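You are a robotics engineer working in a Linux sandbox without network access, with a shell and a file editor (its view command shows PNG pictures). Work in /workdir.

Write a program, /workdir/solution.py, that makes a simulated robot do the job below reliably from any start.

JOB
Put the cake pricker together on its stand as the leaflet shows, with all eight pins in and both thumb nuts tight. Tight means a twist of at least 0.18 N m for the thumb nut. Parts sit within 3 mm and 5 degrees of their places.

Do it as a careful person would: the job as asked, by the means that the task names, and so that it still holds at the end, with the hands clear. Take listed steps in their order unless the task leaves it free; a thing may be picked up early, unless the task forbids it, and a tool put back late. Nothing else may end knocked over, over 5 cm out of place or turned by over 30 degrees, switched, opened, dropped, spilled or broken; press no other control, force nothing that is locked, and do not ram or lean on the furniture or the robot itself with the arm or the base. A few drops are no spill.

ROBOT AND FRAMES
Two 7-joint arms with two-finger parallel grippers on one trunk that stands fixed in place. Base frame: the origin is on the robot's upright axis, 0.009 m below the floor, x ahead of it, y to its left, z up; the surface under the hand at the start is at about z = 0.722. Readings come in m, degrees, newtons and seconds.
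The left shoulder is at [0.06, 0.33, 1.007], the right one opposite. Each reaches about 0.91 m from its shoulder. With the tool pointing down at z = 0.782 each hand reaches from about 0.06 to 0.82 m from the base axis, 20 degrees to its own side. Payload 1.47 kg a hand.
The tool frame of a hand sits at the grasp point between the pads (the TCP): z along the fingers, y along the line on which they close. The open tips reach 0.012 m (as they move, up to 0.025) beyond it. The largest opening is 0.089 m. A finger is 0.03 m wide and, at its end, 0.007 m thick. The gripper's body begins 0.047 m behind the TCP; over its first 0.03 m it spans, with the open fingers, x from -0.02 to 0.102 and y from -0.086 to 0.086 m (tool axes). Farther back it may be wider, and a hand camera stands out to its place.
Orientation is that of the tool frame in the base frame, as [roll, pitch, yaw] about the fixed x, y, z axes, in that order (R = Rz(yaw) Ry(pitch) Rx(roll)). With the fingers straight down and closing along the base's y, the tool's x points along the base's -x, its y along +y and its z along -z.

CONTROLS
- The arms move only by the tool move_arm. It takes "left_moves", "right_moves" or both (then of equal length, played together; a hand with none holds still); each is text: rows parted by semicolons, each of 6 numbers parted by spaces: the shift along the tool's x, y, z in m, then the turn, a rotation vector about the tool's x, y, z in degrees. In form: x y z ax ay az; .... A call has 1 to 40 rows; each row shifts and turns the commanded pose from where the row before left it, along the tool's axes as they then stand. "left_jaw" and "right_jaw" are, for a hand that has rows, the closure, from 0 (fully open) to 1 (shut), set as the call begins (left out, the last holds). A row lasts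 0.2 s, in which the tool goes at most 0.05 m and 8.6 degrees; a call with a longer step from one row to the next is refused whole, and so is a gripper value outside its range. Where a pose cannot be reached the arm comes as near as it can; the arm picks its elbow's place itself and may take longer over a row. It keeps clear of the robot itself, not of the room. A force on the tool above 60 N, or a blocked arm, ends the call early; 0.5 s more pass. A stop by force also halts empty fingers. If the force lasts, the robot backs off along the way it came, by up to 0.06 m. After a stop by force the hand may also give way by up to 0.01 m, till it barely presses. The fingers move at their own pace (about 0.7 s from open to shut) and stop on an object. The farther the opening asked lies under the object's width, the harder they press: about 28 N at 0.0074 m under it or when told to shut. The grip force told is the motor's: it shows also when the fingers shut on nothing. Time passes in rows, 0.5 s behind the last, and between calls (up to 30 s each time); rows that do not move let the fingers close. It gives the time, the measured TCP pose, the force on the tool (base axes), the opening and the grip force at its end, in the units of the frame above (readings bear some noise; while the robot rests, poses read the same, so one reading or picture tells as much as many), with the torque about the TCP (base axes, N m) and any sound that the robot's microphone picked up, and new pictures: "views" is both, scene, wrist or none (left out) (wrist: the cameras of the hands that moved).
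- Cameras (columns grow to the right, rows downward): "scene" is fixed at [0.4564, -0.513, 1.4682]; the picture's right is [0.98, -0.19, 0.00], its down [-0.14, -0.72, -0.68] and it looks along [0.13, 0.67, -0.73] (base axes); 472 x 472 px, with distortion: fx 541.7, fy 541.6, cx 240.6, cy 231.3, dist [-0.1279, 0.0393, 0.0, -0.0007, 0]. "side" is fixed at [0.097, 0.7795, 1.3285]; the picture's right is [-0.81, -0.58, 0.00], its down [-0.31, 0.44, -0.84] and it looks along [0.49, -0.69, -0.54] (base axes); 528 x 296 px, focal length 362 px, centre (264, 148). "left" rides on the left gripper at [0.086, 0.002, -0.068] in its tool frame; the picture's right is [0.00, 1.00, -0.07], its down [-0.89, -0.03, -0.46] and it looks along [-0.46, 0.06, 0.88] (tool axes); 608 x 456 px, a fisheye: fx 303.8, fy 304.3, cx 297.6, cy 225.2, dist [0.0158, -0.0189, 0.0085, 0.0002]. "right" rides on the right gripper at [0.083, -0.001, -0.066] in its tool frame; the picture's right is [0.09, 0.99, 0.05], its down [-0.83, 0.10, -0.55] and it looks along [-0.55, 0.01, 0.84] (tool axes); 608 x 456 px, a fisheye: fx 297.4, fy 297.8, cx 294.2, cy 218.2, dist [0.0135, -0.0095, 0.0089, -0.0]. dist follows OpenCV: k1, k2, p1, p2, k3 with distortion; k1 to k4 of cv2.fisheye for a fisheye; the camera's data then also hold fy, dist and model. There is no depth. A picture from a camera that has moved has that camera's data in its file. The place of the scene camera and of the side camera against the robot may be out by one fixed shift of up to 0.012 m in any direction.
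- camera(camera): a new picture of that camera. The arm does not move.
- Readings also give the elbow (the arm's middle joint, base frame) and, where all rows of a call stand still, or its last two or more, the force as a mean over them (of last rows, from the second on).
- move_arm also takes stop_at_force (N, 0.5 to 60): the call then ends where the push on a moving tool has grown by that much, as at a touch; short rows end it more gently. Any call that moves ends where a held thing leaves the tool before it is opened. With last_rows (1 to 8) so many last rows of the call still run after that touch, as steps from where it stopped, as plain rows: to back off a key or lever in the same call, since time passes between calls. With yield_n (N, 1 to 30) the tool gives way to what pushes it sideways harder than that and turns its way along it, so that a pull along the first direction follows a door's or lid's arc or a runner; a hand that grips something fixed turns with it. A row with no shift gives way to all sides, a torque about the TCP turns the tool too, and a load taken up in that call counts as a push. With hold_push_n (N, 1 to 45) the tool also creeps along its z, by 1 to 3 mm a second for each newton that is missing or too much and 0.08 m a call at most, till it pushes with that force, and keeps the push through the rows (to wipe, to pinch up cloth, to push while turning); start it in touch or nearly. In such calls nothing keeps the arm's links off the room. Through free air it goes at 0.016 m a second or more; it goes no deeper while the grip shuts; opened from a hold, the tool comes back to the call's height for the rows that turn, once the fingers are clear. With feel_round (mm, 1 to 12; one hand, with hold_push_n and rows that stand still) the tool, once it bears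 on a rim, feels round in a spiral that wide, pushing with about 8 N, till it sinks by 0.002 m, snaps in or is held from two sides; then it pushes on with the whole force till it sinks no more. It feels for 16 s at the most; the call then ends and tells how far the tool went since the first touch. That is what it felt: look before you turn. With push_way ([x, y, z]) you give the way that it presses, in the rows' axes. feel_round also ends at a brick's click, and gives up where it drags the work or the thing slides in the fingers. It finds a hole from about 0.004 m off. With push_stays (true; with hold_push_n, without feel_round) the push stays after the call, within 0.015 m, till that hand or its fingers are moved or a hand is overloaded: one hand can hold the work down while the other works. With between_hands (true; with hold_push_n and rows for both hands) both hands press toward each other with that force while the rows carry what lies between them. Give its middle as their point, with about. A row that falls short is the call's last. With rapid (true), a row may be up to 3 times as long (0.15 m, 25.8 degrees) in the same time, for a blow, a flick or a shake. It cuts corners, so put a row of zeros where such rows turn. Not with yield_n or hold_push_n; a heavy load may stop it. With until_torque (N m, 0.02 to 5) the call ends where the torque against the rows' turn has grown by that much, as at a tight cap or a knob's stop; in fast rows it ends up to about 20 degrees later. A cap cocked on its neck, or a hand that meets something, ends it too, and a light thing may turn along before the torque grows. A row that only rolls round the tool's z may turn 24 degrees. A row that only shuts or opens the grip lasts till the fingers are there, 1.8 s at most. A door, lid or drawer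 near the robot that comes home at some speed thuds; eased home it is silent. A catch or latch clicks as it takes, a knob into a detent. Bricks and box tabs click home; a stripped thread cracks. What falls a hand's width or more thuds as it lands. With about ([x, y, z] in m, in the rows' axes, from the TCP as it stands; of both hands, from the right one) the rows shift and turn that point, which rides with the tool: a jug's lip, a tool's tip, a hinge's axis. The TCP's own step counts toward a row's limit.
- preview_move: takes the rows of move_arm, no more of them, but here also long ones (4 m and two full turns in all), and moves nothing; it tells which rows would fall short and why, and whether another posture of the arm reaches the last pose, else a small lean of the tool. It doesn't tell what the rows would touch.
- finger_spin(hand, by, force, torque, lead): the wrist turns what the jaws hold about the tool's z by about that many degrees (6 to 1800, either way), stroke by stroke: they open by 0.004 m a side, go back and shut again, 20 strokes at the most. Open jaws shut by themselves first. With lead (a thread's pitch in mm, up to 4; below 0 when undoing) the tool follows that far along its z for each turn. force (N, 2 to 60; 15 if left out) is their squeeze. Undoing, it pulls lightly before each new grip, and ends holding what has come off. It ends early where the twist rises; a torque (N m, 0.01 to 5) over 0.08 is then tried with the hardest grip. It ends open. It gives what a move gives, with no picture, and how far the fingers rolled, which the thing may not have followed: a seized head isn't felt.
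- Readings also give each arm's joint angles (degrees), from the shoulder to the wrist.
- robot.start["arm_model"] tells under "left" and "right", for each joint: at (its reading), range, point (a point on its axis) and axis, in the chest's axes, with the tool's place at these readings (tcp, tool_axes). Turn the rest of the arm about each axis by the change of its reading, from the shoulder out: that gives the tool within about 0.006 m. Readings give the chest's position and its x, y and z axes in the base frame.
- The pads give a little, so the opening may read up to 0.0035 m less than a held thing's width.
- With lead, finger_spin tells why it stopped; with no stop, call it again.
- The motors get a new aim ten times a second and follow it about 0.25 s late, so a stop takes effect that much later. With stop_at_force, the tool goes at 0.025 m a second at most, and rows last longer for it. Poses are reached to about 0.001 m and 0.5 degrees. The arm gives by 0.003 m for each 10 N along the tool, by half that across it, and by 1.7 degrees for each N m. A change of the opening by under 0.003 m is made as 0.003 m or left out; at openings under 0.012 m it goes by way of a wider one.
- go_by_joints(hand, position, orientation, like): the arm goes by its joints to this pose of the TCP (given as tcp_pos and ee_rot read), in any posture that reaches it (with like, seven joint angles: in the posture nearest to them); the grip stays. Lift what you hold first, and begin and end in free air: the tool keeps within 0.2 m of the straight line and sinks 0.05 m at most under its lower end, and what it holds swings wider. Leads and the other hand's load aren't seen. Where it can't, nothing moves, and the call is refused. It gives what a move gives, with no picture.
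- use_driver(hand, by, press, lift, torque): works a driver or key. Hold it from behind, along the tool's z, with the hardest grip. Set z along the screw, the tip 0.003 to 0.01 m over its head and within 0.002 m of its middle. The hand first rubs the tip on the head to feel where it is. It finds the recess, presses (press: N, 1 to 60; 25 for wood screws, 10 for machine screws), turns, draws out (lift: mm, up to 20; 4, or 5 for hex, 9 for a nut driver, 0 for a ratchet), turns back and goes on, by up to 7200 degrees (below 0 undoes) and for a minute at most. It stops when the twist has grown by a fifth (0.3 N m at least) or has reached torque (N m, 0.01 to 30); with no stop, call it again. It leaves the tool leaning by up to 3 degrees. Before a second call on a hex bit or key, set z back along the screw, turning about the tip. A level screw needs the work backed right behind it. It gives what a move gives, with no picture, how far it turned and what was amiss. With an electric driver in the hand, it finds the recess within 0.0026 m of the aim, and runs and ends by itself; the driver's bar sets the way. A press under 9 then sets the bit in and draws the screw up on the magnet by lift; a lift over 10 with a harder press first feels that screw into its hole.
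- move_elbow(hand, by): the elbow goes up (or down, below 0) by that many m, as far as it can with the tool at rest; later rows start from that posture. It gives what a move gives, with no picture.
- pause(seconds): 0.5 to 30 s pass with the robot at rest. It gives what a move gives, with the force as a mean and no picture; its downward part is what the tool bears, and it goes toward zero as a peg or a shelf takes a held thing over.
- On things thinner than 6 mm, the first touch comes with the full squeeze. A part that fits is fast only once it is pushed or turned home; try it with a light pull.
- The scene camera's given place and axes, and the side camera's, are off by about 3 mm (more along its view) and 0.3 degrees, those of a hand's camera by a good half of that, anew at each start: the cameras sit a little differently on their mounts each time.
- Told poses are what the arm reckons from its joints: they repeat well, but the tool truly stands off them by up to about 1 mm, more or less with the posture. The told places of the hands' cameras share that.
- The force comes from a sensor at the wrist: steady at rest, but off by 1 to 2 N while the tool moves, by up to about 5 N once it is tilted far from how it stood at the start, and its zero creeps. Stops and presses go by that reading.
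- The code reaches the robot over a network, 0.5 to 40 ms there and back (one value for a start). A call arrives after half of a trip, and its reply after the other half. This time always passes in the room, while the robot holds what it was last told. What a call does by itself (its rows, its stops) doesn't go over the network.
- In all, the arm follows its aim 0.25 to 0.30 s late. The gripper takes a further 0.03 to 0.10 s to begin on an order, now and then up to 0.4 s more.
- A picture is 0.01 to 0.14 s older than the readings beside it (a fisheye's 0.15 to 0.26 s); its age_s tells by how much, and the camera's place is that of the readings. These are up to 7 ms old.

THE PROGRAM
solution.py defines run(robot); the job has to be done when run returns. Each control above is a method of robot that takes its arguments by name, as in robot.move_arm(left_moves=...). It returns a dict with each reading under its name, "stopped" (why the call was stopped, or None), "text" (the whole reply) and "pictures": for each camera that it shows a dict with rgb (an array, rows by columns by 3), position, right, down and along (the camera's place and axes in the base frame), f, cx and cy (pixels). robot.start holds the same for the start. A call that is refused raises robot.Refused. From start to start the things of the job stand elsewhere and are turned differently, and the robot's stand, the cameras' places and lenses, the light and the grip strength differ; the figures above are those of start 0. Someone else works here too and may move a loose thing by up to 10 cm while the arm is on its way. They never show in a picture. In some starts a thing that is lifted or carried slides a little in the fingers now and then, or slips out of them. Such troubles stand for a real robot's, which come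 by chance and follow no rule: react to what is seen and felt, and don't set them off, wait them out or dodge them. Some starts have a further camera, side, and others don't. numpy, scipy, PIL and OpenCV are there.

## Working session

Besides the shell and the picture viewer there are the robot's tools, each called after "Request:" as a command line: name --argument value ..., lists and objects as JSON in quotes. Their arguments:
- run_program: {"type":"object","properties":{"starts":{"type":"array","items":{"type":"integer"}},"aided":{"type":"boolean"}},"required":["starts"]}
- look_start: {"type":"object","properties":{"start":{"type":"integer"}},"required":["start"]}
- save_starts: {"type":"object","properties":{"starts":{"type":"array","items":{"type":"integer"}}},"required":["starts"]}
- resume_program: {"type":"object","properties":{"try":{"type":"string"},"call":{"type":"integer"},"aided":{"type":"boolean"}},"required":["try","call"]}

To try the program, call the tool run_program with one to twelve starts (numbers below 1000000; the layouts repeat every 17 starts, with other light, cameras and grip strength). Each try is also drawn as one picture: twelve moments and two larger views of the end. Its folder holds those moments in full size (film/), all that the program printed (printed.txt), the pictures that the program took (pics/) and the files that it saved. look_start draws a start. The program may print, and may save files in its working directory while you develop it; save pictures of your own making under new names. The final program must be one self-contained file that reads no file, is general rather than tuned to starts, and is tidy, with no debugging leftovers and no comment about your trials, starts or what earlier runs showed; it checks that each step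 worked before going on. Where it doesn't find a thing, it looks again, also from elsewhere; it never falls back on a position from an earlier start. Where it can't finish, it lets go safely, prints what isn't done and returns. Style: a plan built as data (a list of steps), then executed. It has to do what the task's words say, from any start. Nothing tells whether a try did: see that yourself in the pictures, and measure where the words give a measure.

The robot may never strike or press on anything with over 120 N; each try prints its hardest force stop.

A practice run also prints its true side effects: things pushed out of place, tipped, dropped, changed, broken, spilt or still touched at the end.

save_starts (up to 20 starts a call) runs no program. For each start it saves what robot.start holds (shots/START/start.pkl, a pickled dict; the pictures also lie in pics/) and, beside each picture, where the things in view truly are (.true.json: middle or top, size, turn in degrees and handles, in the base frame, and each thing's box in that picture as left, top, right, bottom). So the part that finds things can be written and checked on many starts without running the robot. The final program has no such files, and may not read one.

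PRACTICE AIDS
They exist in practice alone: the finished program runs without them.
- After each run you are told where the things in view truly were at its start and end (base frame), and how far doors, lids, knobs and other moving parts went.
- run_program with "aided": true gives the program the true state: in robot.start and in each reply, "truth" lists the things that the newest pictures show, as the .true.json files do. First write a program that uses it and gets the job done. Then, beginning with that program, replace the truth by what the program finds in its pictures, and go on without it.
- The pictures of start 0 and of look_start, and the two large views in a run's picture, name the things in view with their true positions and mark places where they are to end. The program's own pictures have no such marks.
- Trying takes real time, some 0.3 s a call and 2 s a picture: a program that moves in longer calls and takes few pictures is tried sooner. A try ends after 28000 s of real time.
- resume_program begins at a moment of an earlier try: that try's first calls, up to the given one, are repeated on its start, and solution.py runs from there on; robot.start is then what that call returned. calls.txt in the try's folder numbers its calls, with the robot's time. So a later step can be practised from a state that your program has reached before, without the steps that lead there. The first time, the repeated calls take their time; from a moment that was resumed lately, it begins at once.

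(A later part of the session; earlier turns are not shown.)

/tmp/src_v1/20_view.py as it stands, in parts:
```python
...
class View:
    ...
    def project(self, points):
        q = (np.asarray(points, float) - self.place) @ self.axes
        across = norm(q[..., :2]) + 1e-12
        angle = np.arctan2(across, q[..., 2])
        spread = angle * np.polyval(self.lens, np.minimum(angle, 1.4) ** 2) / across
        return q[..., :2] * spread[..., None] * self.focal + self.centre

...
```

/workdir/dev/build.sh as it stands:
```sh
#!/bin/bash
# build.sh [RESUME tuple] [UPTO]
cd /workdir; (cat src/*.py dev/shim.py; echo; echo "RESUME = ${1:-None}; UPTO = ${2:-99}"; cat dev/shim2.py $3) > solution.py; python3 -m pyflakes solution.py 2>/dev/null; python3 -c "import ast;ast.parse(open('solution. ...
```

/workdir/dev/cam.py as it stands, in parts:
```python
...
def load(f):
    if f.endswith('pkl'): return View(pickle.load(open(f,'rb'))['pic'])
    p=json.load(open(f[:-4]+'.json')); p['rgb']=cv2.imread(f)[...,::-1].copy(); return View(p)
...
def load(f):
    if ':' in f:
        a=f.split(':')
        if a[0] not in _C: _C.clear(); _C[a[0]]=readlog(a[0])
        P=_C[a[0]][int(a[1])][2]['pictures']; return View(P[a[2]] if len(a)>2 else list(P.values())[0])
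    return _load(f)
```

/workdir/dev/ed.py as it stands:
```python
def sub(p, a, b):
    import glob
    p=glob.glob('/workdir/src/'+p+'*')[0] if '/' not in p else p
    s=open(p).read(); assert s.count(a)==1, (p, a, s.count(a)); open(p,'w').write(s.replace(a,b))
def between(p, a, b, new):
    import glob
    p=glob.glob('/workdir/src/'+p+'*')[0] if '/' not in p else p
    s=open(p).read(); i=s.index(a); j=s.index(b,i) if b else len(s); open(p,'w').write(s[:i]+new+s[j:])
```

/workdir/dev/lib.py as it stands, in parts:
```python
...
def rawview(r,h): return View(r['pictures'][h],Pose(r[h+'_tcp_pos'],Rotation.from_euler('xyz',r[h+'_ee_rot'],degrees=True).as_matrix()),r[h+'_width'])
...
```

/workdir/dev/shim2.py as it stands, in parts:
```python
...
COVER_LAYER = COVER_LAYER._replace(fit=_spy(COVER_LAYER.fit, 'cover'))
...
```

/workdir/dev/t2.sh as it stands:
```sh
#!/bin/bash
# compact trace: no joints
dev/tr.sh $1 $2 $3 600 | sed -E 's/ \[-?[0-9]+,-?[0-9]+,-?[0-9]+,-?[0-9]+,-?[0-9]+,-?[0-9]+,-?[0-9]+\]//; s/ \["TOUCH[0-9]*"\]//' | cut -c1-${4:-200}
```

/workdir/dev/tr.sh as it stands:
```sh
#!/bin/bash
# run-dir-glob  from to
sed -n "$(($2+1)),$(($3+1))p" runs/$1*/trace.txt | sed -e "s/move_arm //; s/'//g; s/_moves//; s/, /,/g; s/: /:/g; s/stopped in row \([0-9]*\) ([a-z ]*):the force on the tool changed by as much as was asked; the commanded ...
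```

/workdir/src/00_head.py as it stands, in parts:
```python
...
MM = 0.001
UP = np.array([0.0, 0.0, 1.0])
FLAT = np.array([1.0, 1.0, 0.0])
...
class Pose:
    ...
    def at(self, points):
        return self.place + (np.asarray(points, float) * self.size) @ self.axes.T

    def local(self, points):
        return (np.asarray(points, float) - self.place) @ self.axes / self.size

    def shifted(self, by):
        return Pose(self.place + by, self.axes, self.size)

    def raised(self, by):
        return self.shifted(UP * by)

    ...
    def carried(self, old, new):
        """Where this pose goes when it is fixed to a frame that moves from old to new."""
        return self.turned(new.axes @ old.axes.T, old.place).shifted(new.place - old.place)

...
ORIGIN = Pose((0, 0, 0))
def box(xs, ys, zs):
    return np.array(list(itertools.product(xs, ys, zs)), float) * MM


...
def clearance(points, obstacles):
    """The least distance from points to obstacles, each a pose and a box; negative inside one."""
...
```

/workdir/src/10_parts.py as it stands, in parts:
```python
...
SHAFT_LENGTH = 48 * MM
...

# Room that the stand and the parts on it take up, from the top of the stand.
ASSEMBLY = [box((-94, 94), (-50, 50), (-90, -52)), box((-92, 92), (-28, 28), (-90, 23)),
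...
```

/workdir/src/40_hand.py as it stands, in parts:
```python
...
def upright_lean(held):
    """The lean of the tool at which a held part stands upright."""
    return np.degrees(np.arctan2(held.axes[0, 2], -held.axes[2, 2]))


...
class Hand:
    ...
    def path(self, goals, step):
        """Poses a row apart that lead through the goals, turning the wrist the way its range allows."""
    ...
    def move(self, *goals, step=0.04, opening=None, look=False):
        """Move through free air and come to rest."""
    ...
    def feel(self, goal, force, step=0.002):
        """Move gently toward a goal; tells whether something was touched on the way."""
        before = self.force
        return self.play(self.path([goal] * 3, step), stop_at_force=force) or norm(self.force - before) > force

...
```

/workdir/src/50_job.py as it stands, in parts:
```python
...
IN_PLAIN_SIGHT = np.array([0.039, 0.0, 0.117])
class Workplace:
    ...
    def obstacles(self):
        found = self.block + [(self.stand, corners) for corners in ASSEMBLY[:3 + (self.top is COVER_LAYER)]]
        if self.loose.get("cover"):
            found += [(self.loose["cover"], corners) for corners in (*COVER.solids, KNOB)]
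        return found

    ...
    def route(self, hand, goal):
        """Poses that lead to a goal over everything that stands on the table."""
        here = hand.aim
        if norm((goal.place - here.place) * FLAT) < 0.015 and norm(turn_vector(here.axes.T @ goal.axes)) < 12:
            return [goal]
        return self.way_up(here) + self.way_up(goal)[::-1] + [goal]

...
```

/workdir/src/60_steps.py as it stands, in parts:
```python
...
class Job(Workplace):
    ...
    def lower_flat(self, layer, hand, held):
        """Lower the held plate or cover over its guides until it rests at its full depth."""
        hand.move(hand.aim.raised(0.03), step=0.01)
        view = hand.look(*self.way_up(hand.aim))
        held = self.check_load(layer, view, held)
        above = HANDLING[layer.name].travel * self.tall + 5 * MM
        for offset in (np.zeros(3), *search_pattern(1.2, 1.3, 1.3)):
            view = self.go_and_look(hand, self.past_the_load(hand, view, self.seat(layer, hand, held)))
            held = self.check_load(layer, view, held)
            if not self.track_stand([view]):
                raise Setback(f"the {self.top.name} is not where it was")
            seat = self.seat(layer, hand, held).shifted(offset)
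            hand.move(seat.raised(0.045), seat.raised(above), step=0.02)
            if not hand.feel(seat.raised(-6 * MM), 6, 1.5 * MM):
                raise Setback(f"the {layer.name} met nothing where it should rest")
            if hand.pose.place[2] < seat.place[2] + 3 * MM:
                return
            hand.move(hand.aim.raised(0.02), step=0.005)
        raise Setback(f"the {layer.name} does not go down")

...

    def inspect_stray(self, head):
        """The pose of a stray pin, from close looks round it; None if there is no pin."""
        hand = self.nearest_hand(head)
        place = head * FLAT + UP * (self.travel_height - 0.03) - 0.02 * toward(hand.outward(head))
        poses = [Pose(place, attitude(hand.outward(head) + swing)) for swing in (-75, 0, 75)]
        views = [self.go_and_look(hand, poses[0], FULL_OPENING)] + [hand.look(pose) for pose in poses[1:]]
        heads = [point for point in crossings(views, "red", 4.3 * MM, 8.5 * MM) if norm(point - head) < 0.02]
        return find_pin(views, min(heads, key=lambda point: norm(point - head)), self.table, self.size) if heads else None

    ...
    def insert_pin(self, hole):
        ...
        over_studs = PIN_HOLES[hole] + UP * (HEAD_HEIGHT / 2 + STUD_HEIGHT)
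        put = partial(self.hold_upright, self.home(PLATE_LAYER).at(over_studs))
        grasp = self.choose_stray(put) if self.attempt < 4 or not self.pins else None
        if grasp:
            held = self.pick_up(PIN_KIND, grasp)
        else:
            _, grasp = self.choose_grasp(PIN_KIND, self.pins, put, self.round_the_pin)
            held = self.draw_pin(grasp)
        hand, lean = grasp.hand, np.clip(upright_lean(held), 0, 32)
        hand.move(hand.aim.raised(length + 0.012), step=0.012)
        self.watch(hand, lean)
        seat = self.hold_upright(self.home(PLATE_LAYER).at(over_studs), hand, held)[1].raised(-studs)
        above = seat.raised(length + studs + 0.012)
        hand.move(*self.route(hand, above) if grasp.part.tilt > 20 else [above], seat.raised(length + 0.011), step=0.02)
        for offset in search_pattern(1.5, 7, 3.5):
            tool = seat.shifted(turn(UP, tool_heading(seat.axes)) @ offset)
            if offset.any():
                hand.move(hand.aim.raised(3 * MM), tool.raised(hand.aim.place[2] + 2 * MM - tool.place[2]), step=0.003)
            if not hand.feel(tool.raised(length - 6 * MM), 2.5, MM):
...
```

```bash
cd /workdir && head -24 runs/026_start4/notes.txt | cut -c1-250; dev/t2.sh 026_start4 10 26 170; python3 dev/mont.py 2>&1 | head -5; cat dev/mont.py; cat dev/crop.py
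```

```text
0 STEP 9 put pin 4 into the front row
0    grasp cinf
0 FAILED put pin 4 into the front row
8    track_stand plate [662.6 176.3 857.3] y93.51 t0.0 d [-0.2  0.2  0.1] q1.00
8 stock True [1.076 1.076 1.03 ] table 0.7884 [662.6 176.3 849.1] y93.51 t0.0 ['[765.8 454.7 816.6] y100.87 t2.0'] 0 [[601.0, 166.0, 799.0]] ['[802.3  80.2 803.3] y0.00 t0.0', '[794.5 -61.1 803.9] y0.00 t0.0']
11    shaft [600.6 165.7 799.5] h-10.5 s-10.0 q0.099
11    shaft [600.6 165.7 799.5] h-12.0 s-4.8 q0.095
11    grasp c190 [600.6 165.7 799.5] y168.00 t85.2 right h348 l48
11    grasp c21 [600.6 165.7 799.5] y168.00 t85.2 left h348 l40
13    pick_up  [600.3 165.9 799.4] y168.00 t85.2 d [-0.3  0.2 -0.1] q1.00
13    pick_up  [600.2 166.1 799.4] y168.00 t85.2 d [-0.1  0.2  0. ] q1.00
15    pick_up  [599.8 166.3 795.8] y168.00 t85.2 d [-0.3  0.2  0. ] q1.00
25    shaft [518.9 167.9 795.3] h36.0 s-4.0 q0.257
25    shaft [518.9 167.9 795.3] h36.0 s-4.8 q0.256
25    grasp c182 [518.9 167.9 795.3] y-144.00 t85.2 right h36 l48
29    pick_up  [517.8 167.  796. ] y-144.00 t85.2 d [-1.1 -0.9  0.7] q1.00
29    pick_up  [517.8 167.  796. ] y-144.00 t85.2 d [-0. -0.  0.] q1.00
31    pick_up  [517.8 167.  794. ] y-144.00 t85.2 d [-0.  -0.1  0. ] q1.00
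35    track_stand plate [664.3 174.9 857.4] y92.75 t0.0 d [ 1.7 -1.4  0.1] q0.50
37    track_stand plate [662.6 176.3 857.3] y93.51 t0.0 d [0. 0. 0.] q0.00
38    track_stand plate [663.8 175.4 857.6] y92.80 t0.0 d [ 1.2 -0.9  0.3] q0.50
38 FAILED put pin 4 into the front row
53    track_stand plate [665.2 174.6 857.4] y91.76 t0.0 d [ 2.6 -1.7  0.1] q1.00
53 stock True [1.076 1.076 1.03 ] table 0.7884 [665.2 174.6 849.1] y91.76 t0.0 ['[765.5 454.7 816.8] y100.67 t2.0'] 0 [[516.0, 168.0, 795.0], [645.0, 222.0, 873.0], [681.0, 224.0, 873.0]] ['[802.1  80.3 803.1] y0.00 t0.0', '[794.5 -61.1 803.2] y0.00 
10 {left:12,V} 494.5 [0.5819,0.171,0.9637] [180.0,0.1,-16.9] [-0.2,-0.2,-0.4] [0.03,-0.03,-0.01] 0.0889 0.0  
11 {left:12,V} 497.5 [0.5814,0.171,0.9634] [179.9,0.1,58.4] [0.0,-0.3,0.0] [0.05,0.01,-0.02] 0.0889 0.0  
12 {left:21,left_jaw:0.764,V} 502.8 [0.5925,0.1676,0.9377] [-179.7,-39.9,-12.1] [0.0,-0.1,-0.3] [0.01,-0.02,0.0] 0.0208 0.0  
13 {left:5,left_jaw:0.764,V} 504.5 [0.5931,0.1675,0.8576] [-179.7,-39.9,-12.1] [0.0,-0.1,-0.2] [0.03,-0.01,0.0] 0.0208 0.0  
14 {left:3} 505.7 [0.5921,0.1677,0.8419] [-179.7,-39.9,-12.1] [0.0,-0.2,-0.3] [0.02,-0.01,0.0] 0.0208 0.1  
15 {left:15,saf:3} 509.0 [0.5929,0.1679,0.819] [-179.7,-39.9,-12.1] [-0.6,-0.1,0.0] [0.05,-0.02,0.03] 0.0208 0.0 TOUCH14
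16 {left:3} 510.2 [0.593,0.1679,0.8199] [-179.7,-39.9,-12.1] [0.1,-0.1,-0.2] [0.01,0.01,-0.02] 0.0208 0.2  
17 {left:3,left_jaw:1.0} 511.6 [0.593,0.1679,0.8199] [-179.7,-39.9,-12.1] [0.1,-0.2,-0.3] [0.02,0.0,-0.01] 0.0117 27.6  
18 {left:6} 513.3 [0.5932,0.1675,0.8502] [179.9,-40.3,-11.9] [0.0,-0.3,-0.4] [0.04,-0.02,0.0] 0.0117 28.0  
19 {left:20} 518.0 [0.5118,0.1633,0.8378] [179.8,-40.0,35.6] [-0.2,0.0,-0.5] [0.03,-0.04,-0.04] 0.0112 28.3  
20 {left:15,saf:2.5} 521.1 [0.5123,0.1631,0.8175] [179.8,-40.0,35.6] [-0.1,-0.2,0.2] [0.03,-0.01,-0.01] 0.0112 27.9 TOUCH13
21 {left:3,left_jaw:0.784} 522.4 [0.5123,0.1632,0.8176] [179.8,-40.0,35.6] [0.0,0.1,0.2] [0.05,-0.02,-0.01] 0.0195 0.0  
22 {left:5} 524.0 [0.5117,0.1628,0.8517] [179.8,-40.0,35.6] [-0.2,-0.3,-0.4] [0.07,-0.05,0.0] 0.0192 0.1  
23 {left:32,left_jaw:0.0,V} 531.0 [0.4998,0.1742,0.9625] [179.7,0.0,-94.5] [-0.2,-0.2,-0.3] [0.03,-0.02,-0.01] 0.0889 0.0  
24 {left:12,V} 534.0 [0.4999,0.1742,0.9632] [179.8,0.0,-19.8] [-0.1,-0.3,-0.3] [0.05,-0.01,-0.02] 0.0889 0.0  
25 {left:12,V} 537.0 [0.4998,0.1742,0.9631] [179.8,0.0,55.4] [0.0,-0.3,-0.4] [0.05,0.01,-0.01] 0.0889 0.0  
26 {left:15} 540.9 [0.4007,0.56,1.0684] [-179.8,0.1,33.9] [0.0,-0.1,-0.5] [0.02,0.02,-0.02] 0.0889 0.1  
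Traceback (most recent call last):
  File "/workdir/dev/mont.py", line 3, in <module>
    out=sys.argv[1]; cols=int(sys.argv[2]); sc=float(sys.argv[3]); ims=[]
        ~~~~~~~~^^^
IndexError: list index out of range
import sys,cv2,numpy as np
from cam import load
out=sys.argv[1]; cols=int(sys.argv[2]); sc=float(sys.argv[3]); ims=[]
for f in sys.argv[4:]:
    im=cv2.imread(f) if f.endswith('png') else load(f).rgb[...,::-1].copy()
    im=cv2.resize(im,None,fx=sc,fy=sc,interpolation=cv2.INTER_CUBIC if sc>1 else cv2.INTER_AREA)
    cv2.putText(im,f[-24:],(3,12),0,0.42,(0,255,255),1)
    ims.append(im)
h=max(i.shape[0] for i in ims); w=max(i.shape[1] for i in ims)
M=np.zeros((h*((len(ims)+cols-1)//cols),w*cols,3),np.uint8)
for k,i in enumerate(ims): M[k//cols*h:k//cols*h+i.shape[0],k%cols*w:k%cols*w+i.shape[1]]=i
cv2.imwrite(out,M)
import sys,cv2,numpy as np
sys.path.insert(0,'dev')
from cam import load
# out cols size  file,x,y,half ...
out=sys.argv[1]; cols=int(sys.argv[2]); S=int(sys.argv[3]); ims=[]
for a in sys.argv[4:]:
    f,x,y,h=a.split(','); x,y,h=int(x),int(y),int(h)
    im=cv2.copyMakeBorder(load(f).rgb[...,::-1].copy(),h,h,h,h,0)[y:y+2*h,x:x+2*h]
    im=cv2.resize(im,(S,S),interpolation=cv2.INTER_CUBIC)
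    k=S/(2*h); st=10 if h<=40 else 20 if h<100 else 50
    for t in range((x-h)//st*st+st,x+h,st): cv2.line(im,(int((t-x+h+.5)*k),0),(int((t-x+h+.5)*k),6),(0,255,255)); cv2.putText(im,str(t),(int((t-x+h)*k)-8,17),0,0.35,(0,255,255))
    for t in range((y-h)//st*st+st,y+h,st): cv2.line(im,(0,int((t-y+h+.5)*k)),(6,int((t-y+h+.5)*k)),(0,255,255)); cv2.putText(im,str(t),(8,int((t-y+h+.5)*k)+3),0,0.35,(0,255,255))
    ims.append(im)
M=np.zeros((S*((len(ims)+cols-1)//cols),S*cols,3),np.uint8)
for k,i in enumerate(ims): M[k//cols*S:k//cols*S+S,k%cols*S:k%cols*S+S]=i
cv2.imwrite(out,M)
```

```bash
cd /workdir && sed -n 24,44p runs/026_start4/notes.txt | cut -c1-330; dev/t2.sh 026_start4 33 66 150; cd dev; python3 mont.py /tmp/m.png 2 1 26_4:35 26_4:37 26_4:38 26_4:53
```

```text
53 stock True [1.076 1.076 1.03 ] table 0.7884 [665.2 174.6 849.1] y91.76 t0.0 ['[765.5 454.7 816.8] y100.67 t2.0'] 0 [[516.0, 168.0, 795.0], [645.0, 222.0, 873.0], [681.0, 224.0, 873.0]] ['[802.1  80.3 803.1] y0.00 t0.0', '[794.5 -61.1 803.2] y0.00 t0.0']
56    shaft [681.3 224.  873.3] h-79.5 s26.0 q0.030
56    grasp c236 [681.3 224.  873.3] y0.00 t0.0 left h-10 l16
58    pick_up  [681.1 223.7 872.3] y0.00 t0.0 d [-0.2 -0.4 -1. ] q1.00
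58    pick_up  [680.9 223.6 872.3] y0.00 t0.0 d [-0.1 -0.1  0. ] q0.96
60    pick_up  [679.9 223.9 870.2] y0.00 t0.0 d [-1.   0.3  0. ] q1.00
64    track_stand plate [665.2 174.6 857.4] y91.76 t0.0 d [0. 0. 0.] q0.00
65    track_stand plate [665.2 174.6 857.4] y91.76 t0.0 d [0. 0. 0.] q0.00
66    track_stand plate [665.2 174.6 857.4] y91.76 t0.0 d [0. 0. 0.] q0.00
66 FAILED put pin 4 into the front row
79    track_stand plate [665.2 174.6 857.4] y91.76 t0.0 d [0. 0. 0.] q0.00
87    track_stand plate [665.2 174.6 857.4] y91.76 t0.0 d [0. 0. 0.] q0.00
95    track_stand plate [665.2 174.6 857.4] y91.76 t0.0 d [0. 0. 0.] q0.00
95 FAILED find the parts again
101    shaft [517.4 167.4 795.2] h36.0 s-4.0 q0.257
101    shaft [517.4 167.4 795.2] h36.0 s-4.8 q0.258
101    grasp c176 [517.4 167.4 795.2] y-144.00 t85.2 right h36 l32
101    grasp c2 [517.4 167.4 795.2] y-144.00 t85.2 left h36 l0
103    pick_up  [517.1 167.3 795.1] y-144.00 t85.2 d [-0.3 -0.1 -0.2] q0.87
103    pick_up  [517.2 167.3 795.1] y-144.00 t85.2 d [ 0.1 -0.   0. ] q0.90
105    pick_up  [516.7 167.  794.4] y-144.00 t85.2 d [-0.4 -0.3  0. ] q0.90
33 {right:3,right_jaw:1.0} 556.7 [0.5093,0.1607,0.8174] [-179.9,-47.9,36.0] [-0.8,-0.3,-0.2] [0.03,-0.12,-0.02] 0.0112 28.2  
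34 {right:8} 558.8 [0.5086,0.1604,0.8792] [-179.9,-47.9,36.0] [-0.6,-0.3,-0.3] [0.02,-0.1,-0.02] 0.0112 27.4  
35 {right:15,V} 562.5 [0.5851,0.1119,0.9744] [179.8,-0.3,40.1] [-0.5,-0.8,-0.1] [0.13,-0.05,0.01] 0.0112 28.1  
36 {right:7,V} 564.6 [0.5418,0.0756,1.0948] [179.8,-0.3,40.0] [-0.2,-0.9,-0.1] [0.14,-0.01,0.01] 0.0112 28.7  
37 {right:5,V} 566.3 [0.5435,0.0763,1.0933] [-180.0,0.2,39.9] [-0.2,-0.8,-0.1] [0.13,-0.02,0.0] 0.0112 27.8  
38 {right:8,V} 568.7 [0.5861,0.1127,0.9731] [-179.9,0.3,39.8] [-0.3,-0.9,-0.3] [0.15,-0.03,-0.01] 0.0112 28.1  
39 {right:15} 572.5 [0.5093,0.1618,0.8869] [-180.0,-47.8,35.8] [-0.6,-0.7,-0.4] [0.08,-0.1,0.03] 0.0112 27.9  
40 {right:3} 573.7 [0.5091,0.1617,0.8888] [-179.9,-47.8,35.8] [-0.5,-0.4,-0.6] [0.06,-0.11,0.02] 0.0112 27.7  
41 {right:38,saf:3} 581.8 [0.5079,0.1603,0.8177] [-180.0,-47.8,35.8] [-0.3,-0.5,0.5] [0.04,-0.07,0.03] 0.0112 27.8  
42 {right:3,right_jaw:0.784} 583.2 [0.5078,0.1602,0.8174] [-180.0,-47.8,35.8] [-0.5,-0.7,-0.1] [0.04,-0.06,0.03] 0.0192 0.1  
43 {right:5} 584.8 [0.5082,0.1603,0.8522] [-179.9,-47.8,35.8] [-0.4,-0.6,-0.1] [0.05,-0.07,0.04] 0.0195 0.0  
44 {right:25} 590.3 [0.3973,-0.5601,1.0697] [179.6,0.1,-34.1] [0.2,-0.5,-0.2] [0.07,0.05,0.0] 0.0192 0.0  
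45 {right:3} 591.5 [0.4004,-0.5592,1.0686] [-179.9,0.0,-34.1] [-0.4,-0.7,0.2] [0.11,-0.05,0.01] 0.0192 0.1  
46 move_elbow {hand:right,by:0.3} 593.2 [0.4003,-0.5596,1.0685] [-179.9,0.0,-34.1] [-0.2,-0.9,0.0] [0.15,-0.01,0.01] 0.0192 0.1  [right hand out of re
47 {right:10,right_jaw:0.0,V} 595.8 [0.5706,-0.3194,1.0598] [-179.8,-28.0,0.2] [-0.2,-0.3,0.1] [0.03,-0.02,0.04] 0.0889 0.1  
48 {right:9,right_jaw:0.0,V} 598.2 [0.6415,-0.0799,1.0609] [-179.9,-32.1,11.4] [0.1,-0.7,0.1] [0.08,0.01,0.08] 0.0889 0.0  
49 {right:3,right_jaw:0.0,V} 599.4 [0.6396,-0.0798,1.0579] [-179.9,-32.0,11.4] [-0.3,-0.6,0.0] [0.06,-0.05,0.06] 0.0889 0.0  
50 {right:16} 603.1 [0.4002,-0.5611,1.0676] [180.0,0.1,-34.1] [-0.3,-0.5,-0.3] [0.09,-0.02,0.0] 0.0889 0.0  
51 move_elbow {hand:right,by:0.3} 604.0 [0.4003,-0.5608,1.0676] [180.0,0.1,-34.1] [-0.3,-0.4,-0.2] [0.07,-0.03,0.0] 0.0889 0.1  [right hand out of rea
52 {left:9,left_jaw:0.0,V} 606.4 [0.5809,0.4797,1.058] [-179.9,-27.8,8.1] [-0.2,-0.3,-0.3] [0.05,-0.03,0.01] 0.0889 0.1  
53 {left:9,left_jaw:0.0,V} 608.8 [0.6202,0.2192,1.0572] [-179.9,-31.9,-5.5] [-0.3,-0.2,-0.4] [0.04,-0.06,0.01] 0.0889 0.1  
54 {left:18,left_jaw:0.0,V} 615.6 [0.6609,0.2266,0.9623] [179.7,0.0,-84.8] [0.0,-0.4,-0.1] [0.08,0.0,-0.02] 0.0889 0.0  
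55 {left:12,V} 618.5 [0.6608,0.2265,0.9618] [-179.9,0.4,-9.9] [-0.2,-0.3,-0.3] [0.06,-0.02,-0.01] 0.0889 0.1  
56 {left:12,V} 621.5 [0.6611,0.2259,0.9624] [-179.9,0.0,65.2] [-0.1,-0.5,-0.3] [0.08,-0.01,-0.01] 0.0889 0.1  
57 {left:16,left_jaw:0.764,V} 625.9 [0.6837,0.2226,1.0112] [-179.9,-15.6,-9.8] [0.0,-0.4,-0.2] [0.06,-0.01,0.0] 0.0208 0.1  
58 {left:5,left_jaw:0.764,V} 627.5 [0.6831,0.2231,0.9307] [-179.9,-15.7,-9.8] [-0.1,-0.3,-0.4] [0.05,-0.02,-0.01] 0.0208 0.1  
59 {left:3} 628.7 [0.6827,0.2223,0.9137] [-179.9,-15.7,-9.8] [0.0,-0.3,-0.3] [0.05,0.0,0.01] 0.0208 0.1  
60 {left:15,saf:3} 632.0 [0.6841,0.2223,0.8935] [-180.0,-15.7,-9.8] [-0.5,-0.5,0.7] [0.08,-0.04,0.01] 0.0208 0.2 TOUCH14
61 {left:3} 633.2 [0.6829,0.2238,0.895] [-179.9,-15.8,-9.8] [0.5,-0.6,0.8] [0.04,-0.03,-0.01] 0.0208 0.0  
62 {left:3,left_jaw:1.0} 634.5 [0.6812,0.2236,0.8936] [179.8,-16.0,-9.7] [-2.4,0.4,-0.4] [0.1,0.04,0.0] 0.0117 28.2  
63 {left:8} 636.7 [0.682,0.2239,0.9554] [180.0,-16.1,-9.8] [0.3,-0.4,-1.6] [0.13,0.03,0.0] 0.0117 27.8  
64 {left:9,V} 639.0 [0.5972,0.1921,0.9717] [-179.9,-16.0,-14.3] [-0.3,-0.3,-2.0] [0.11,-0.06,0.01] 0.0117 27.3  
65 {left:5,V} 640.7 [0.5969,0.1918,1.0919] [-179.9,-16.1,-14.3] [0.0,-0.3,-1.6] [0.11,-0.02,0.01] 0.0117 27.8  
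66 {left:5,V} 642.3 [0.5974,0.1923,0.9712] [-179.9,-16.0,-14.3] [0.0,-0.2,-1.6] [0.1,-0.02,0.0] 0.0117 27.7  Traceback (most recent call last):
  File "/workdir/dev/mont.py", line 5, in <module>
    im=cv2.imread(f) if f.endswith('png') else load(f).rgb[...,::-1].copy()
                                               ~~~~^^^
  File "/workdir/dev/cam.py", line 41, in load
    if a[0] not in _C: _C.clear(); _C[a[0]]=readlog(a[0])
                                            ~~~~~~~^^^^^^
  File "/workdir/dev/cam.py", line 30, in readlog
    if not d.startswith('runs'): d=glob.glob('runs/%03d_start%s'%(int(d.split('_')[0]),d.split('_')[1]) if '_' in d else f'runs/{int(d):03d}_*')[0]
                                   ~~~~~~~~~~~~~~~~~~~~~~~~~~~~~~~~~~~~~~~~~~~~~~~~~~~~~~~~~~~~~~~~~~~~~~~~~~~~~~~~~~~~~~~~~~~~~~~~~~~~~~~~~~~~~^^^
IndexError: list index out of range
```

View /tmp/m.png

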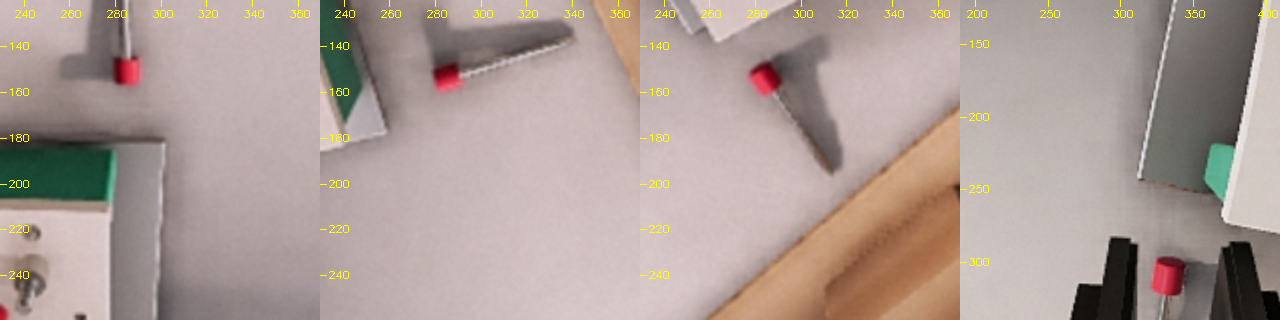

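```bash
cd /workdir; python3 dev/mont.py /tmp/m.png 2 1 26_4:13 26_4:35 26_4:37 26_4:55
```

```text
(no output)
```

View /tmp/m.png

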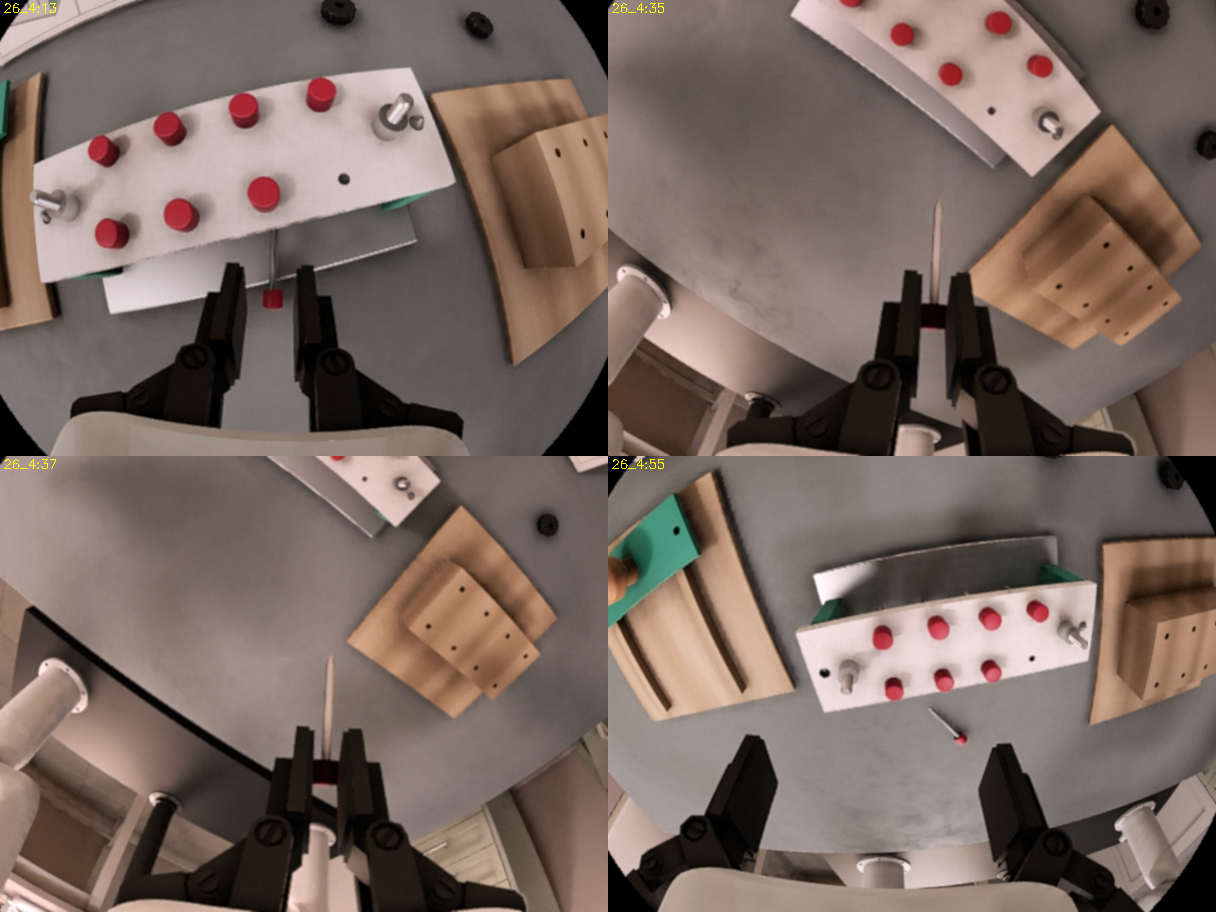

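```bash
cd /workdir; cat > /tmp/t.py <<'EOF'
import sys; sys.path.insert(0,'/workdir/dev')
from lib import *
import os
for s in sorted(int(d) for d in os.listdir('shots')):
    r=pickle.load(open(f'shots/{s}/start.pkl','rb')); out=[]
    for h in ('left','right'):
        v=rawview(r,h); A=v.tool.axes.T@v.axes; p=v.tool.local(v.place)
        out.append('%s pitch %.0f side %.0f roll %.0f cy %.0f sight %s tip %s'%(np.round(p*1000).astype(int),np.degrees(np.arctan2(-A[0,2],A[2,2])),np.degrees(np.arcsin(A[1,2])),np.degrees(np.arcsin(A[1,1])),v.centre[1],v.project(v.tool.at(IN_PLAIN_SIGHT)).astype(int),v.project(v.tool.at((0.015,0,.025))).astype(int)))
    if s<24: print(s,*out)
EOF
python3 /tmp/t.py; ls shots | wc -l
```

```text
0 [ 86   1 -67] pitch 28 side 4 roll -2 cy 225 sight [275 155] tip [278 280] [ 82   0 -67] pitch 33 side 1 roll 6 cy 218 sight [302 113] tip [290 233]
1 [ 90  -6 -65] pitch 34 side -1 roll -5 cy 226 sight [310 137] tip [326 255] [ 91  -3 -68] pitch 30 side -4 roll 5 cy 214 sight [345 139] tip [337 268]
2 [ 84  -5 -66] pitch 27 side 2 roll -2 cy 235 sight [317 162] tip [328 287] [ 92  -1 -68] pitch 33 side -3 roll 4 cy 235 sight [329 150] tip [322 269]
3 [ 83   0 -64] pitch 32 side 3 roll 6 cy 232 sight [287 139] tip [275 257] [ 85  -4 -69] pitch 28 side -2 roll 2 cy 233 sight [333 152] tip [332 279]
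4 [ 94   5 -70] pitch 31 side 2 roll 2 cy 217 sight [277 136] tip [269 261] [ 90  -5 -67] pitch 33 side -1 roll 3 cy 232 sight [328 133] tip [326 265]
5 [ 83  -2 -64] pitch 36 side -3 roll 0 cy 231 sight [327 113] tip [329 238] [ 86  -4 -67] pitch 35 side -1 roll -4 cy 232 sight [317 118] tip [330 245]
6 [ 91  -5 -68] pitch 33 side 1 roll 4 cy 235 sight [332 140] tip [326 269] [ 88  -3 -66] pitch 28 side -0 roll -3 cy 225 sight [303 157] tip [313 282]
7 [ 84  -6 -64] pitch 35 side 2 roll -5 cy 218 sight [290 106] tip [306 231] [ 91  -5 -65] pitch 29 side 1 roll 2 cy 228 sight [319 151] tip [319 287]
8 [ 91  -3 -67] pitch 32 side -3 roll -6 cy 221 sight [312 130] tip [327 256] [ 87  -2 -64] pitch 27 side -1 roll -4 cy 226 sight [303 162] tip [314 288]
9 [ 88   1 -68] pitch 31 side 2 roll -3 cy 223 sight [302 139] tip [306 265] [ 91  -2 -71] pitch 35 side -1 roll -5 cy 233 sight [312 123] tip [325 251]
10 [ 84  -6 -64] pitch 34 side -2 roll -6 cy 228 sight [317 127] tip [335 244] [ 83   1 -65] pitch 28 side 1 roll -2 cy 214 sight [314 133] tip [318 262]
11 [ 91  -2 -66] pitch 35 side -4 roll 1 cy 216 sight [326 108] tip [326 245] [ 85  -4 -66] pitch 32 side -1 roll -1 cy 219 sight [320 128] tip [326 249]
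12 [ 82  -3 -65] pitch 35 side 2 roll -4 cy 231 sight [298 109] tip [310 245] [ 82   3 -65] pitch 30 side 2 roll 3 cy 232 sight [300 141] tip [289 266]
13 [ 92  -5 -67] pitch 30 side -3 roll 1 cy 242 sight [327 166] tip [329 295] [ 93   2 -70] pitch 33 side 0 roll -0 cy 220 sight [290 132] tip [289 252]
14 [ 86  -2 -67] pitch 28 side 2 roll -4 cy 227 sight [301 152] tip [311 277] [ 89  -4 -66] pitch 30 side 1 roll -5 cy 226 sight [297 140] tip [313 275]
15 [ 88   1 -65] pitch 30 side 1 roll 4 cy 236 sight [302 160] tip [293 285] [ 87   5 -68] pitch 35 side 0 roll -1 cy 228 sight [291 112] tip [289 246]
16 [ 89   4 -70] pitch 36 side 3 roll -2 cy 221 sight [279 114] tip [279 231] [ 93  -1 -69] pitch 30 side -3 roll 1 cy 229 sight [326 148] tip [326 278]
17 [ 85  -6 -69] pitch 36 side 2 roll -1 cy 214 sight [304  99] tip [311 220] [ 87  -2 -70] pitch 29 side 2 roll 2 cy 224 sight [290 144] tip [288 272]
22 [ 89   2 -67] pitch 33 side 2 roll -5 cy 230 sight [288 135] tip [298 257] [ 93   2 -69] pitch 35 side -1 roll -3 cy 228 sight [305 124] tip [309 255]
23
```

```bash
cd /workdir/dev && cat > /tmp/e.py <<'EOF'
from ed import *
between('10','# Room that the stand','\n\n\n','''# Room that the stand takes up with the plate and pins on it, and that the cover and nuts add, from its top.
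ASSEMBLY = [box((-94, 94), (-50, 50), (-90, -52)), box((-92, 92), (-28, 28), (-90, 9)),
            box((-51, 51), (-23, 23), (0, 19)), box((61, 86), (-7, 7), (0, 33)), box((-86, -61), (-7, 7), (0, 33))]
COVERING = [box((-81, 81), (-28, 28), (0, 23)), box((-81, 81), (-13, 13), (0, 45)), box((-19, 19), (-19, 19), (0, 65))]''')
sub('50','for corners in ASSEMBLY[:3 + (self.top is COVER_LAYER)]]','for corners in ASSEMBLY + COVERING * (self.top is COVER_LAYER)]')
sub('60','''        hand, lean = grasp.hand, np.clip(upright_lean(held), 0, 32)
        hand.move(hand.aim.raised(length + 0.012), step=0.012)
''','''        hand, lean = grasp.hand, min(abs(upright_lean(held)), 32)
        self.free_pin(hand, held)
''')
sub('60','''        hand.move(hand.aim.raised(0.03), step=0.01)
        hand.move(*self.route(hand, tool.raised(0.02)))
''','''        self.free_pin(hand, held)
        hand.move(*self.route(hand, tool.raised(0.02)))
''')
sub('60','''    def inspect_stray(self''','''    def free_pin(self, hand, held):
        """Lift a gripped pin clear; one that lies with its shaft under the plate is first drawn out sideways."""
        pin, length = held.carried(ORIGIN, hand.aim), SHAFT_LENGTH * self.tall + 0.012
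        shaft = pin.at(box((0,), (0,), range(-55, 0, 10)))
        if pin.tilt > 45 and clearance(shaft + UP * 0.01, [(self.stand, ASSEMBLY[1])]) < 4 * MM:
            hand.move(hand.aim.raised(6 * MM))
            hand.feel(hand.aim.shifted(pin.axes[:, 2] * FLAT * length), 3, 0.004)
        hand.move(hand.aim.raised(length), step=0.012)

    def inspect_stray(self''')
EOF
python3 - < /tmp/e.py; cd ..; tail -8 src/10_parts.py; dev/build.sh "('016_start4',9)" 10
```

```text
COVER_LEVEL = PLATE_LEVEL + HEAD_HEIGHT + COVER_THICKNESS

# Room that the stand takes up with the plate and pins on it, and that the cover and nuts add, from its top.
ASSEMBLY = [box((-94, 94), (-50, 50), (-90, -52)), box((-92, 92), (-28, 28), (-90, 9)),
            box((-51, 51), (-23, 23), (0, 19)), box((61, 86), (-7, 7), (0, 33)), box((-86, -61), (-7, 7), (0, 33))]
COVERING = [box((-81, 81), (-28, 28), (0, 23)), box((-81, 81), (-13, 13), (0, 45)), box((-19, 19), (-19, 19), (0, 65))]
```

Request:
resume_program --try "016_start4" --call 208

```text
start 4: the program ran to its end; ended at 719 s after 92 calls; force stops 0; side effects: none; picture: runs/027_start4/film.png
truly, at the start (base frame, m): pricker stand middle [0.663, 0.175, 0.825], turned -86.0 degrees; pin plate middle [0.644, 0.447, 0.828], turned -84.0 degrees; pricker pin middle [0.648, -0.022, 0.829], turned -106.0 degrees; pricker pin middle [0.653, -0.064, 0.829], turned -126.0 degrees; pricker pin middle [0.658, -0.107, 0.829], turned 50.0 degrees; pricker pin middle [0.663, -0.15, 0.829], turned 26.0 degrees; pricker pin middle [0.594, -0.028, 0.829], turned -83.0 degrees; pricker pin middle [0.6, -0.071, 0.829], turned 129.0 degrees; pricker pin middle [0.605, -0.114, 0.829], turned -59.0 degrees; pricker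 pin middle [0.594, -0.176, 0.829], turned -128.0 degrees; pricker cover middle [0.764, 0.453, 0.835], turned -79.0 degrees; thumb nut middle [0.801, 0.08, 0.797], turned -146.0 degrees; thumb nut middle [0.794, -0.061, 0.797], turned 103.0 degrees; pin board middle [0.624, -0.09, 0.819], turned -83.0 degrees
truly, at the end (base frame, m): pricker stand middle [0.665, 0.175, 0.825], turned -86.0 degrees; pin plate middle [0.664, 0.176, 0.866], turned 94.0 degrees; pricker pin middle [0.683, 0.161, 0.837], turned -102.0 degrees; pricker pin middle [0.685, 0.129, 0.837], turned -130.0 degrees; pricker pin middle [0.645, 0.191, 0.837], turned 49.0 degrees; pricker pin middle [0.647, 0.159, 0.837], turned 63.0 degrees; pricker pin middle [0.682, 0.193, 0.837], turned -50.0 degrees; pricker pin middle [0.679, 0.225, 0.837], turned 153.0 degrees; pricker pin middle [0.608, 0.124, 0.793], turned -176.0 degrees; pricker pin middle [0.643, 0.222, 0.837], turned -71.0 degrees; pricker cover middle [0.764, 0.453, 0.835], turned -79.0 degrees; thumb nut middle [0.801, 0.08, 0.797], turned -146.0 degrees; thumb nut middle [0.794, -0.061, 0.797], turned 103.0 degrees; plate board middle [0.698, 0.453, 0.8], turned -84.0 degrees
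Could not put pin 4 into the front row: no pin is to be seen within reach.
   (call 0)
Could not put pin 4 into the front row: the left hand did not get a proper hold of the pin.
   (call 17)
Could not put pin 4 into the front row: the left hand did not get a proper hold of the pin.
   (call 34)
Could not put pin 4 into the front row: the left hand did not get a proper hold of the pin.
   (call 52)
Could not put pin 4 into the front row: the right hand did not get a proper hold of the pin.
   (call 74)
Could not put pin 4 into the front row: the left fingers met something on their way down.
   (call 90)
Not done: put pin 4 into the front row; put the cover on the pins; screw on thumb nut 1; screw on thumb nut 2; tighten thumb nut 1; tighten thumb nut 2; take the hands clear.
```

```bash
cd /workdir && grep -v "stock\|track" runs/027_start4/notes.txt | cut -c1-120; dev/t2.sh 027_start4 13 18 150; dev/t2.sh 027_start4 31 34 150;  dev/t2.sh 027_start4 49 52 150; python3 dev/mont.py /tmp/m.png 2 1 27_4:13 27_4:30 27_4:48 27_4:70
```

```text
0 STEP 9 put pin 4 into the front row
0    grasp cinf
0 FAILED put pin 4 into the front row
11    shaft [600.7 165.8 798.9] h-70.5 s-6.0 q0.078
11    shaft [600.7 165.8 798.9] h-70.5 s-4.8 q0.078
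11    grasp c180 [600.7 165.8 798.9] y109.50 t85.2 left h-45 l48
11    grasp c131 [600.7 165.8 798.9] y109.50 t85.2 left h-45 l40
13    pick_up  [600.7 165.9 799.1] y109.50 t85.2 d [-0.1  0.1  0.2] q0.57
13    pick_up  [600.2 165.2 799.1] y109.50 t85.2 d [-0.4 -0.7  0. ] q0.48
15    pick_up  [600.4 164.9 802.5] y109.50 t85.2 d [ 0.2 -0.3  0. ] q0.48
17 FAILED put pin 4 into the front row
28    shaft [602.4 165.  799.6] h-73.5 s-4.0 q0.104
28    shaft [602.4 165.  799.6] h-73.5 s-4.8 q0.104
28    grasp c202 [602.4 165.  799.6] y106.50 t85.2 left h-49 l48
28    grasp c153 [602.4 165.  799.6] y106.50 t85.2 left h-49 l40
30    pick_up  [602.4 164.7 799.4] y106.50 t85.2 d [ 0.  -0.3 -0.2] q0.55
30    pick_up  [602.1 164.6 799.4] y106.50 t85.2 d [-0.3 -0.1  0. ] q0.52
32    pick_up  [602.4 164.2 802.6] y106.50 t85.2 d [ 0.3 -0.4  0. ] q0.40
34 FAILED put pin 4 into the front row
46    shaft [603.6 160.4 799. ] h-72.0 s-6.0 q0.104
46    shaft [603.6 160.4 799. ] h-73.5 s-4.8 q0.103
46    grasp c239 [603.6 160.4 799. ] y106.50 t85.2 left h-49 l24
46    grasp c175 [603.6 160.4 799. ] y106.50 t85.2 left h-49 l24
48    pick_up  [603.5 160.3 798.7] y106.50 t85.2 d [-0.  -0.1 -0.3] q0.53
48    pick_up  [603.8 160.3 798.7] y106.50 t85.2 d [0.2 0.  0. ] q0.44
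50    pick_up  [604.8 159.2 802.5] y106.50 t85.2 d [ 1.  -1.1  0. ] q0.42
52 FAILED put pin 4 into the front row
65    shaft [601.  158.1 796.3] h-55.5 s12.0 q0.186
65    shaft [601.  158.1 796.3] h-49.5 s-4.8 q0.166
65    grasp c137 [601.  158.1 796.3] y130.50 t85.2 right h-24 l48
65    grasp c93 [601.  158.1 796.3] y130.50 t85.2 right h-24 l48
70    pick_up  [600.4 158.2 795.9] y130.50 t85.2 d [-0.7  0.1 -0.4] q1.00
70    pick_up  [600.3 158.5 795.9] y130.50 t85.2 d [-0.1  0.2  0. ] q1.00
72    pick_up  [600.3 158.5 795.7] y130.50 t85.2 d [-0.  0.  0.] q0.92
74 FAILED put pin 4 into the front row
86    shaft [606.9 148.5 796.2] h-81.0 s2.0 q0.288
86    shaft [606.9 148.5 796.2] h-81.0 s-4.8 q0.275
86    grasp c229 [606.9 148.5 796.2] y99.00 t85.2 left h-56 l48
86    grasp c183 [606.9 148.5 796.2] y99.00 t85.2 left h-56 l48
88    pick_up  [607.1 148.7 795.9] y99.00 t85.2 d [ 0.1  0.2 -0.2] q0.96
88    pick_up  [606.9 148.8 795.9] y99.00 t85.2 d [-0.2  0.1  0. ] q0.96
90 FAILED put pin 4 into the front row
13 {left:5,left_jaw:0.764,V} 505.1 [0.5951,0.1711,0.8573] [179.9,-39.9,-45.4] [-0.1,-0.1,-0.5] [-0.01,-0.03,0.0] 0.0208 0.2  
14 {left:3} 506.3 [0.5946,0.1706,0.8411] [179.9,-39.9,-45.3] [-0.2,0.1,-0.3] [-0.02,-0.04,-0.01] 0.0208 0.0  
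15 {left:15,saf:3} 508.9 [0.5953,0.1698,0.8257] [179.9,-39.9,-45.4] [0.0,-0.1,-0.3] [0.0,-0.03,-0.01] 0.0208 0.1 TOUCH10
16 {left:3} 510.1 [0.5944,0.1707,0.8264] [179.9,-39.9,-45.3] [-0.1,-0.1,-0.4] [0.0,-0.03,-0.01] 0.0208 0.1  
17 {left:3,left_jaw:1.0} 511.4 [0.5939,0.1712,0.8273] [179.9,-39.8,-45.3] [-1.1,0.1,1.5] [-0.01,-0.01,0.0] 0.0 22.6  
18 {left:23} 516.6 [0.3985,0.5599,1.0684] [-179.9,0.0,34.1] [-0.2,-0.5,-0.4] [0.08,-0.02,-0.01] 0.0 23.2  
31 {left:3} 554.3 [0.5965,0.1712,0.8415] [-180.0,-40.2,-48.2] [-0.4,-0.2,-0.3] [0.01,-0.05,0.03] 0.0213 0.0  
32 {left:15,saf:3} 556.9 [0.5968,0.1713,0.8257] [-180.0,-40.2,-48.2] [0.0,-0.3,0.0] [0.04,0.01,0.01] 0.0213 0.1 TOUCH11
33 {left:3} 558.1 [0.5976,0.1688,0.8267] [-180.0,-39.7,-48.7] [-0.1,-0.2,-0.6] [-0.02,-0.03,0.01] 0.0213 0.1  
34 {left:3,left_jaw:1.0} 559.6 [0.5968,0.1699,0.8271] [-180.0,-39.7,-48.8] [-0.7,0.4,1.2] [0.01,-0.06,0.01] 0.0 20.3  
49 {left:3} 603.6 [0.603,0.1594,0.842] [179.9,-23.9,-48.5] [-0.4,-0.4,-0.3] [0.06,-0.05,0.02] 0.0208 0.1  
50 {left:15,saf:3} 606.2 [0.6034,0.1591,0.8258] [179.9,-23.8,-48.5] [-0.5,-0.3,0.1] [0.04,-0.04,0.02] 0.0208 0.1 TOUCH10
51 {left:3} 607.4 [0.6047,0.1593,0.8269] [179.9,-24.4,-48.5] [-0.1,-0.3,-0.5] [0.03,-0.03,-0.01] 0.0208 0.0  
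52 {left:3,left_jaw:1.0} 608.9 [0.605,0.1593,0.8289] [179.9,-24.4,-48.5] [-1.3,0.0,3.6] [0.07,0.03,0.02] 0.0 22.4  
```

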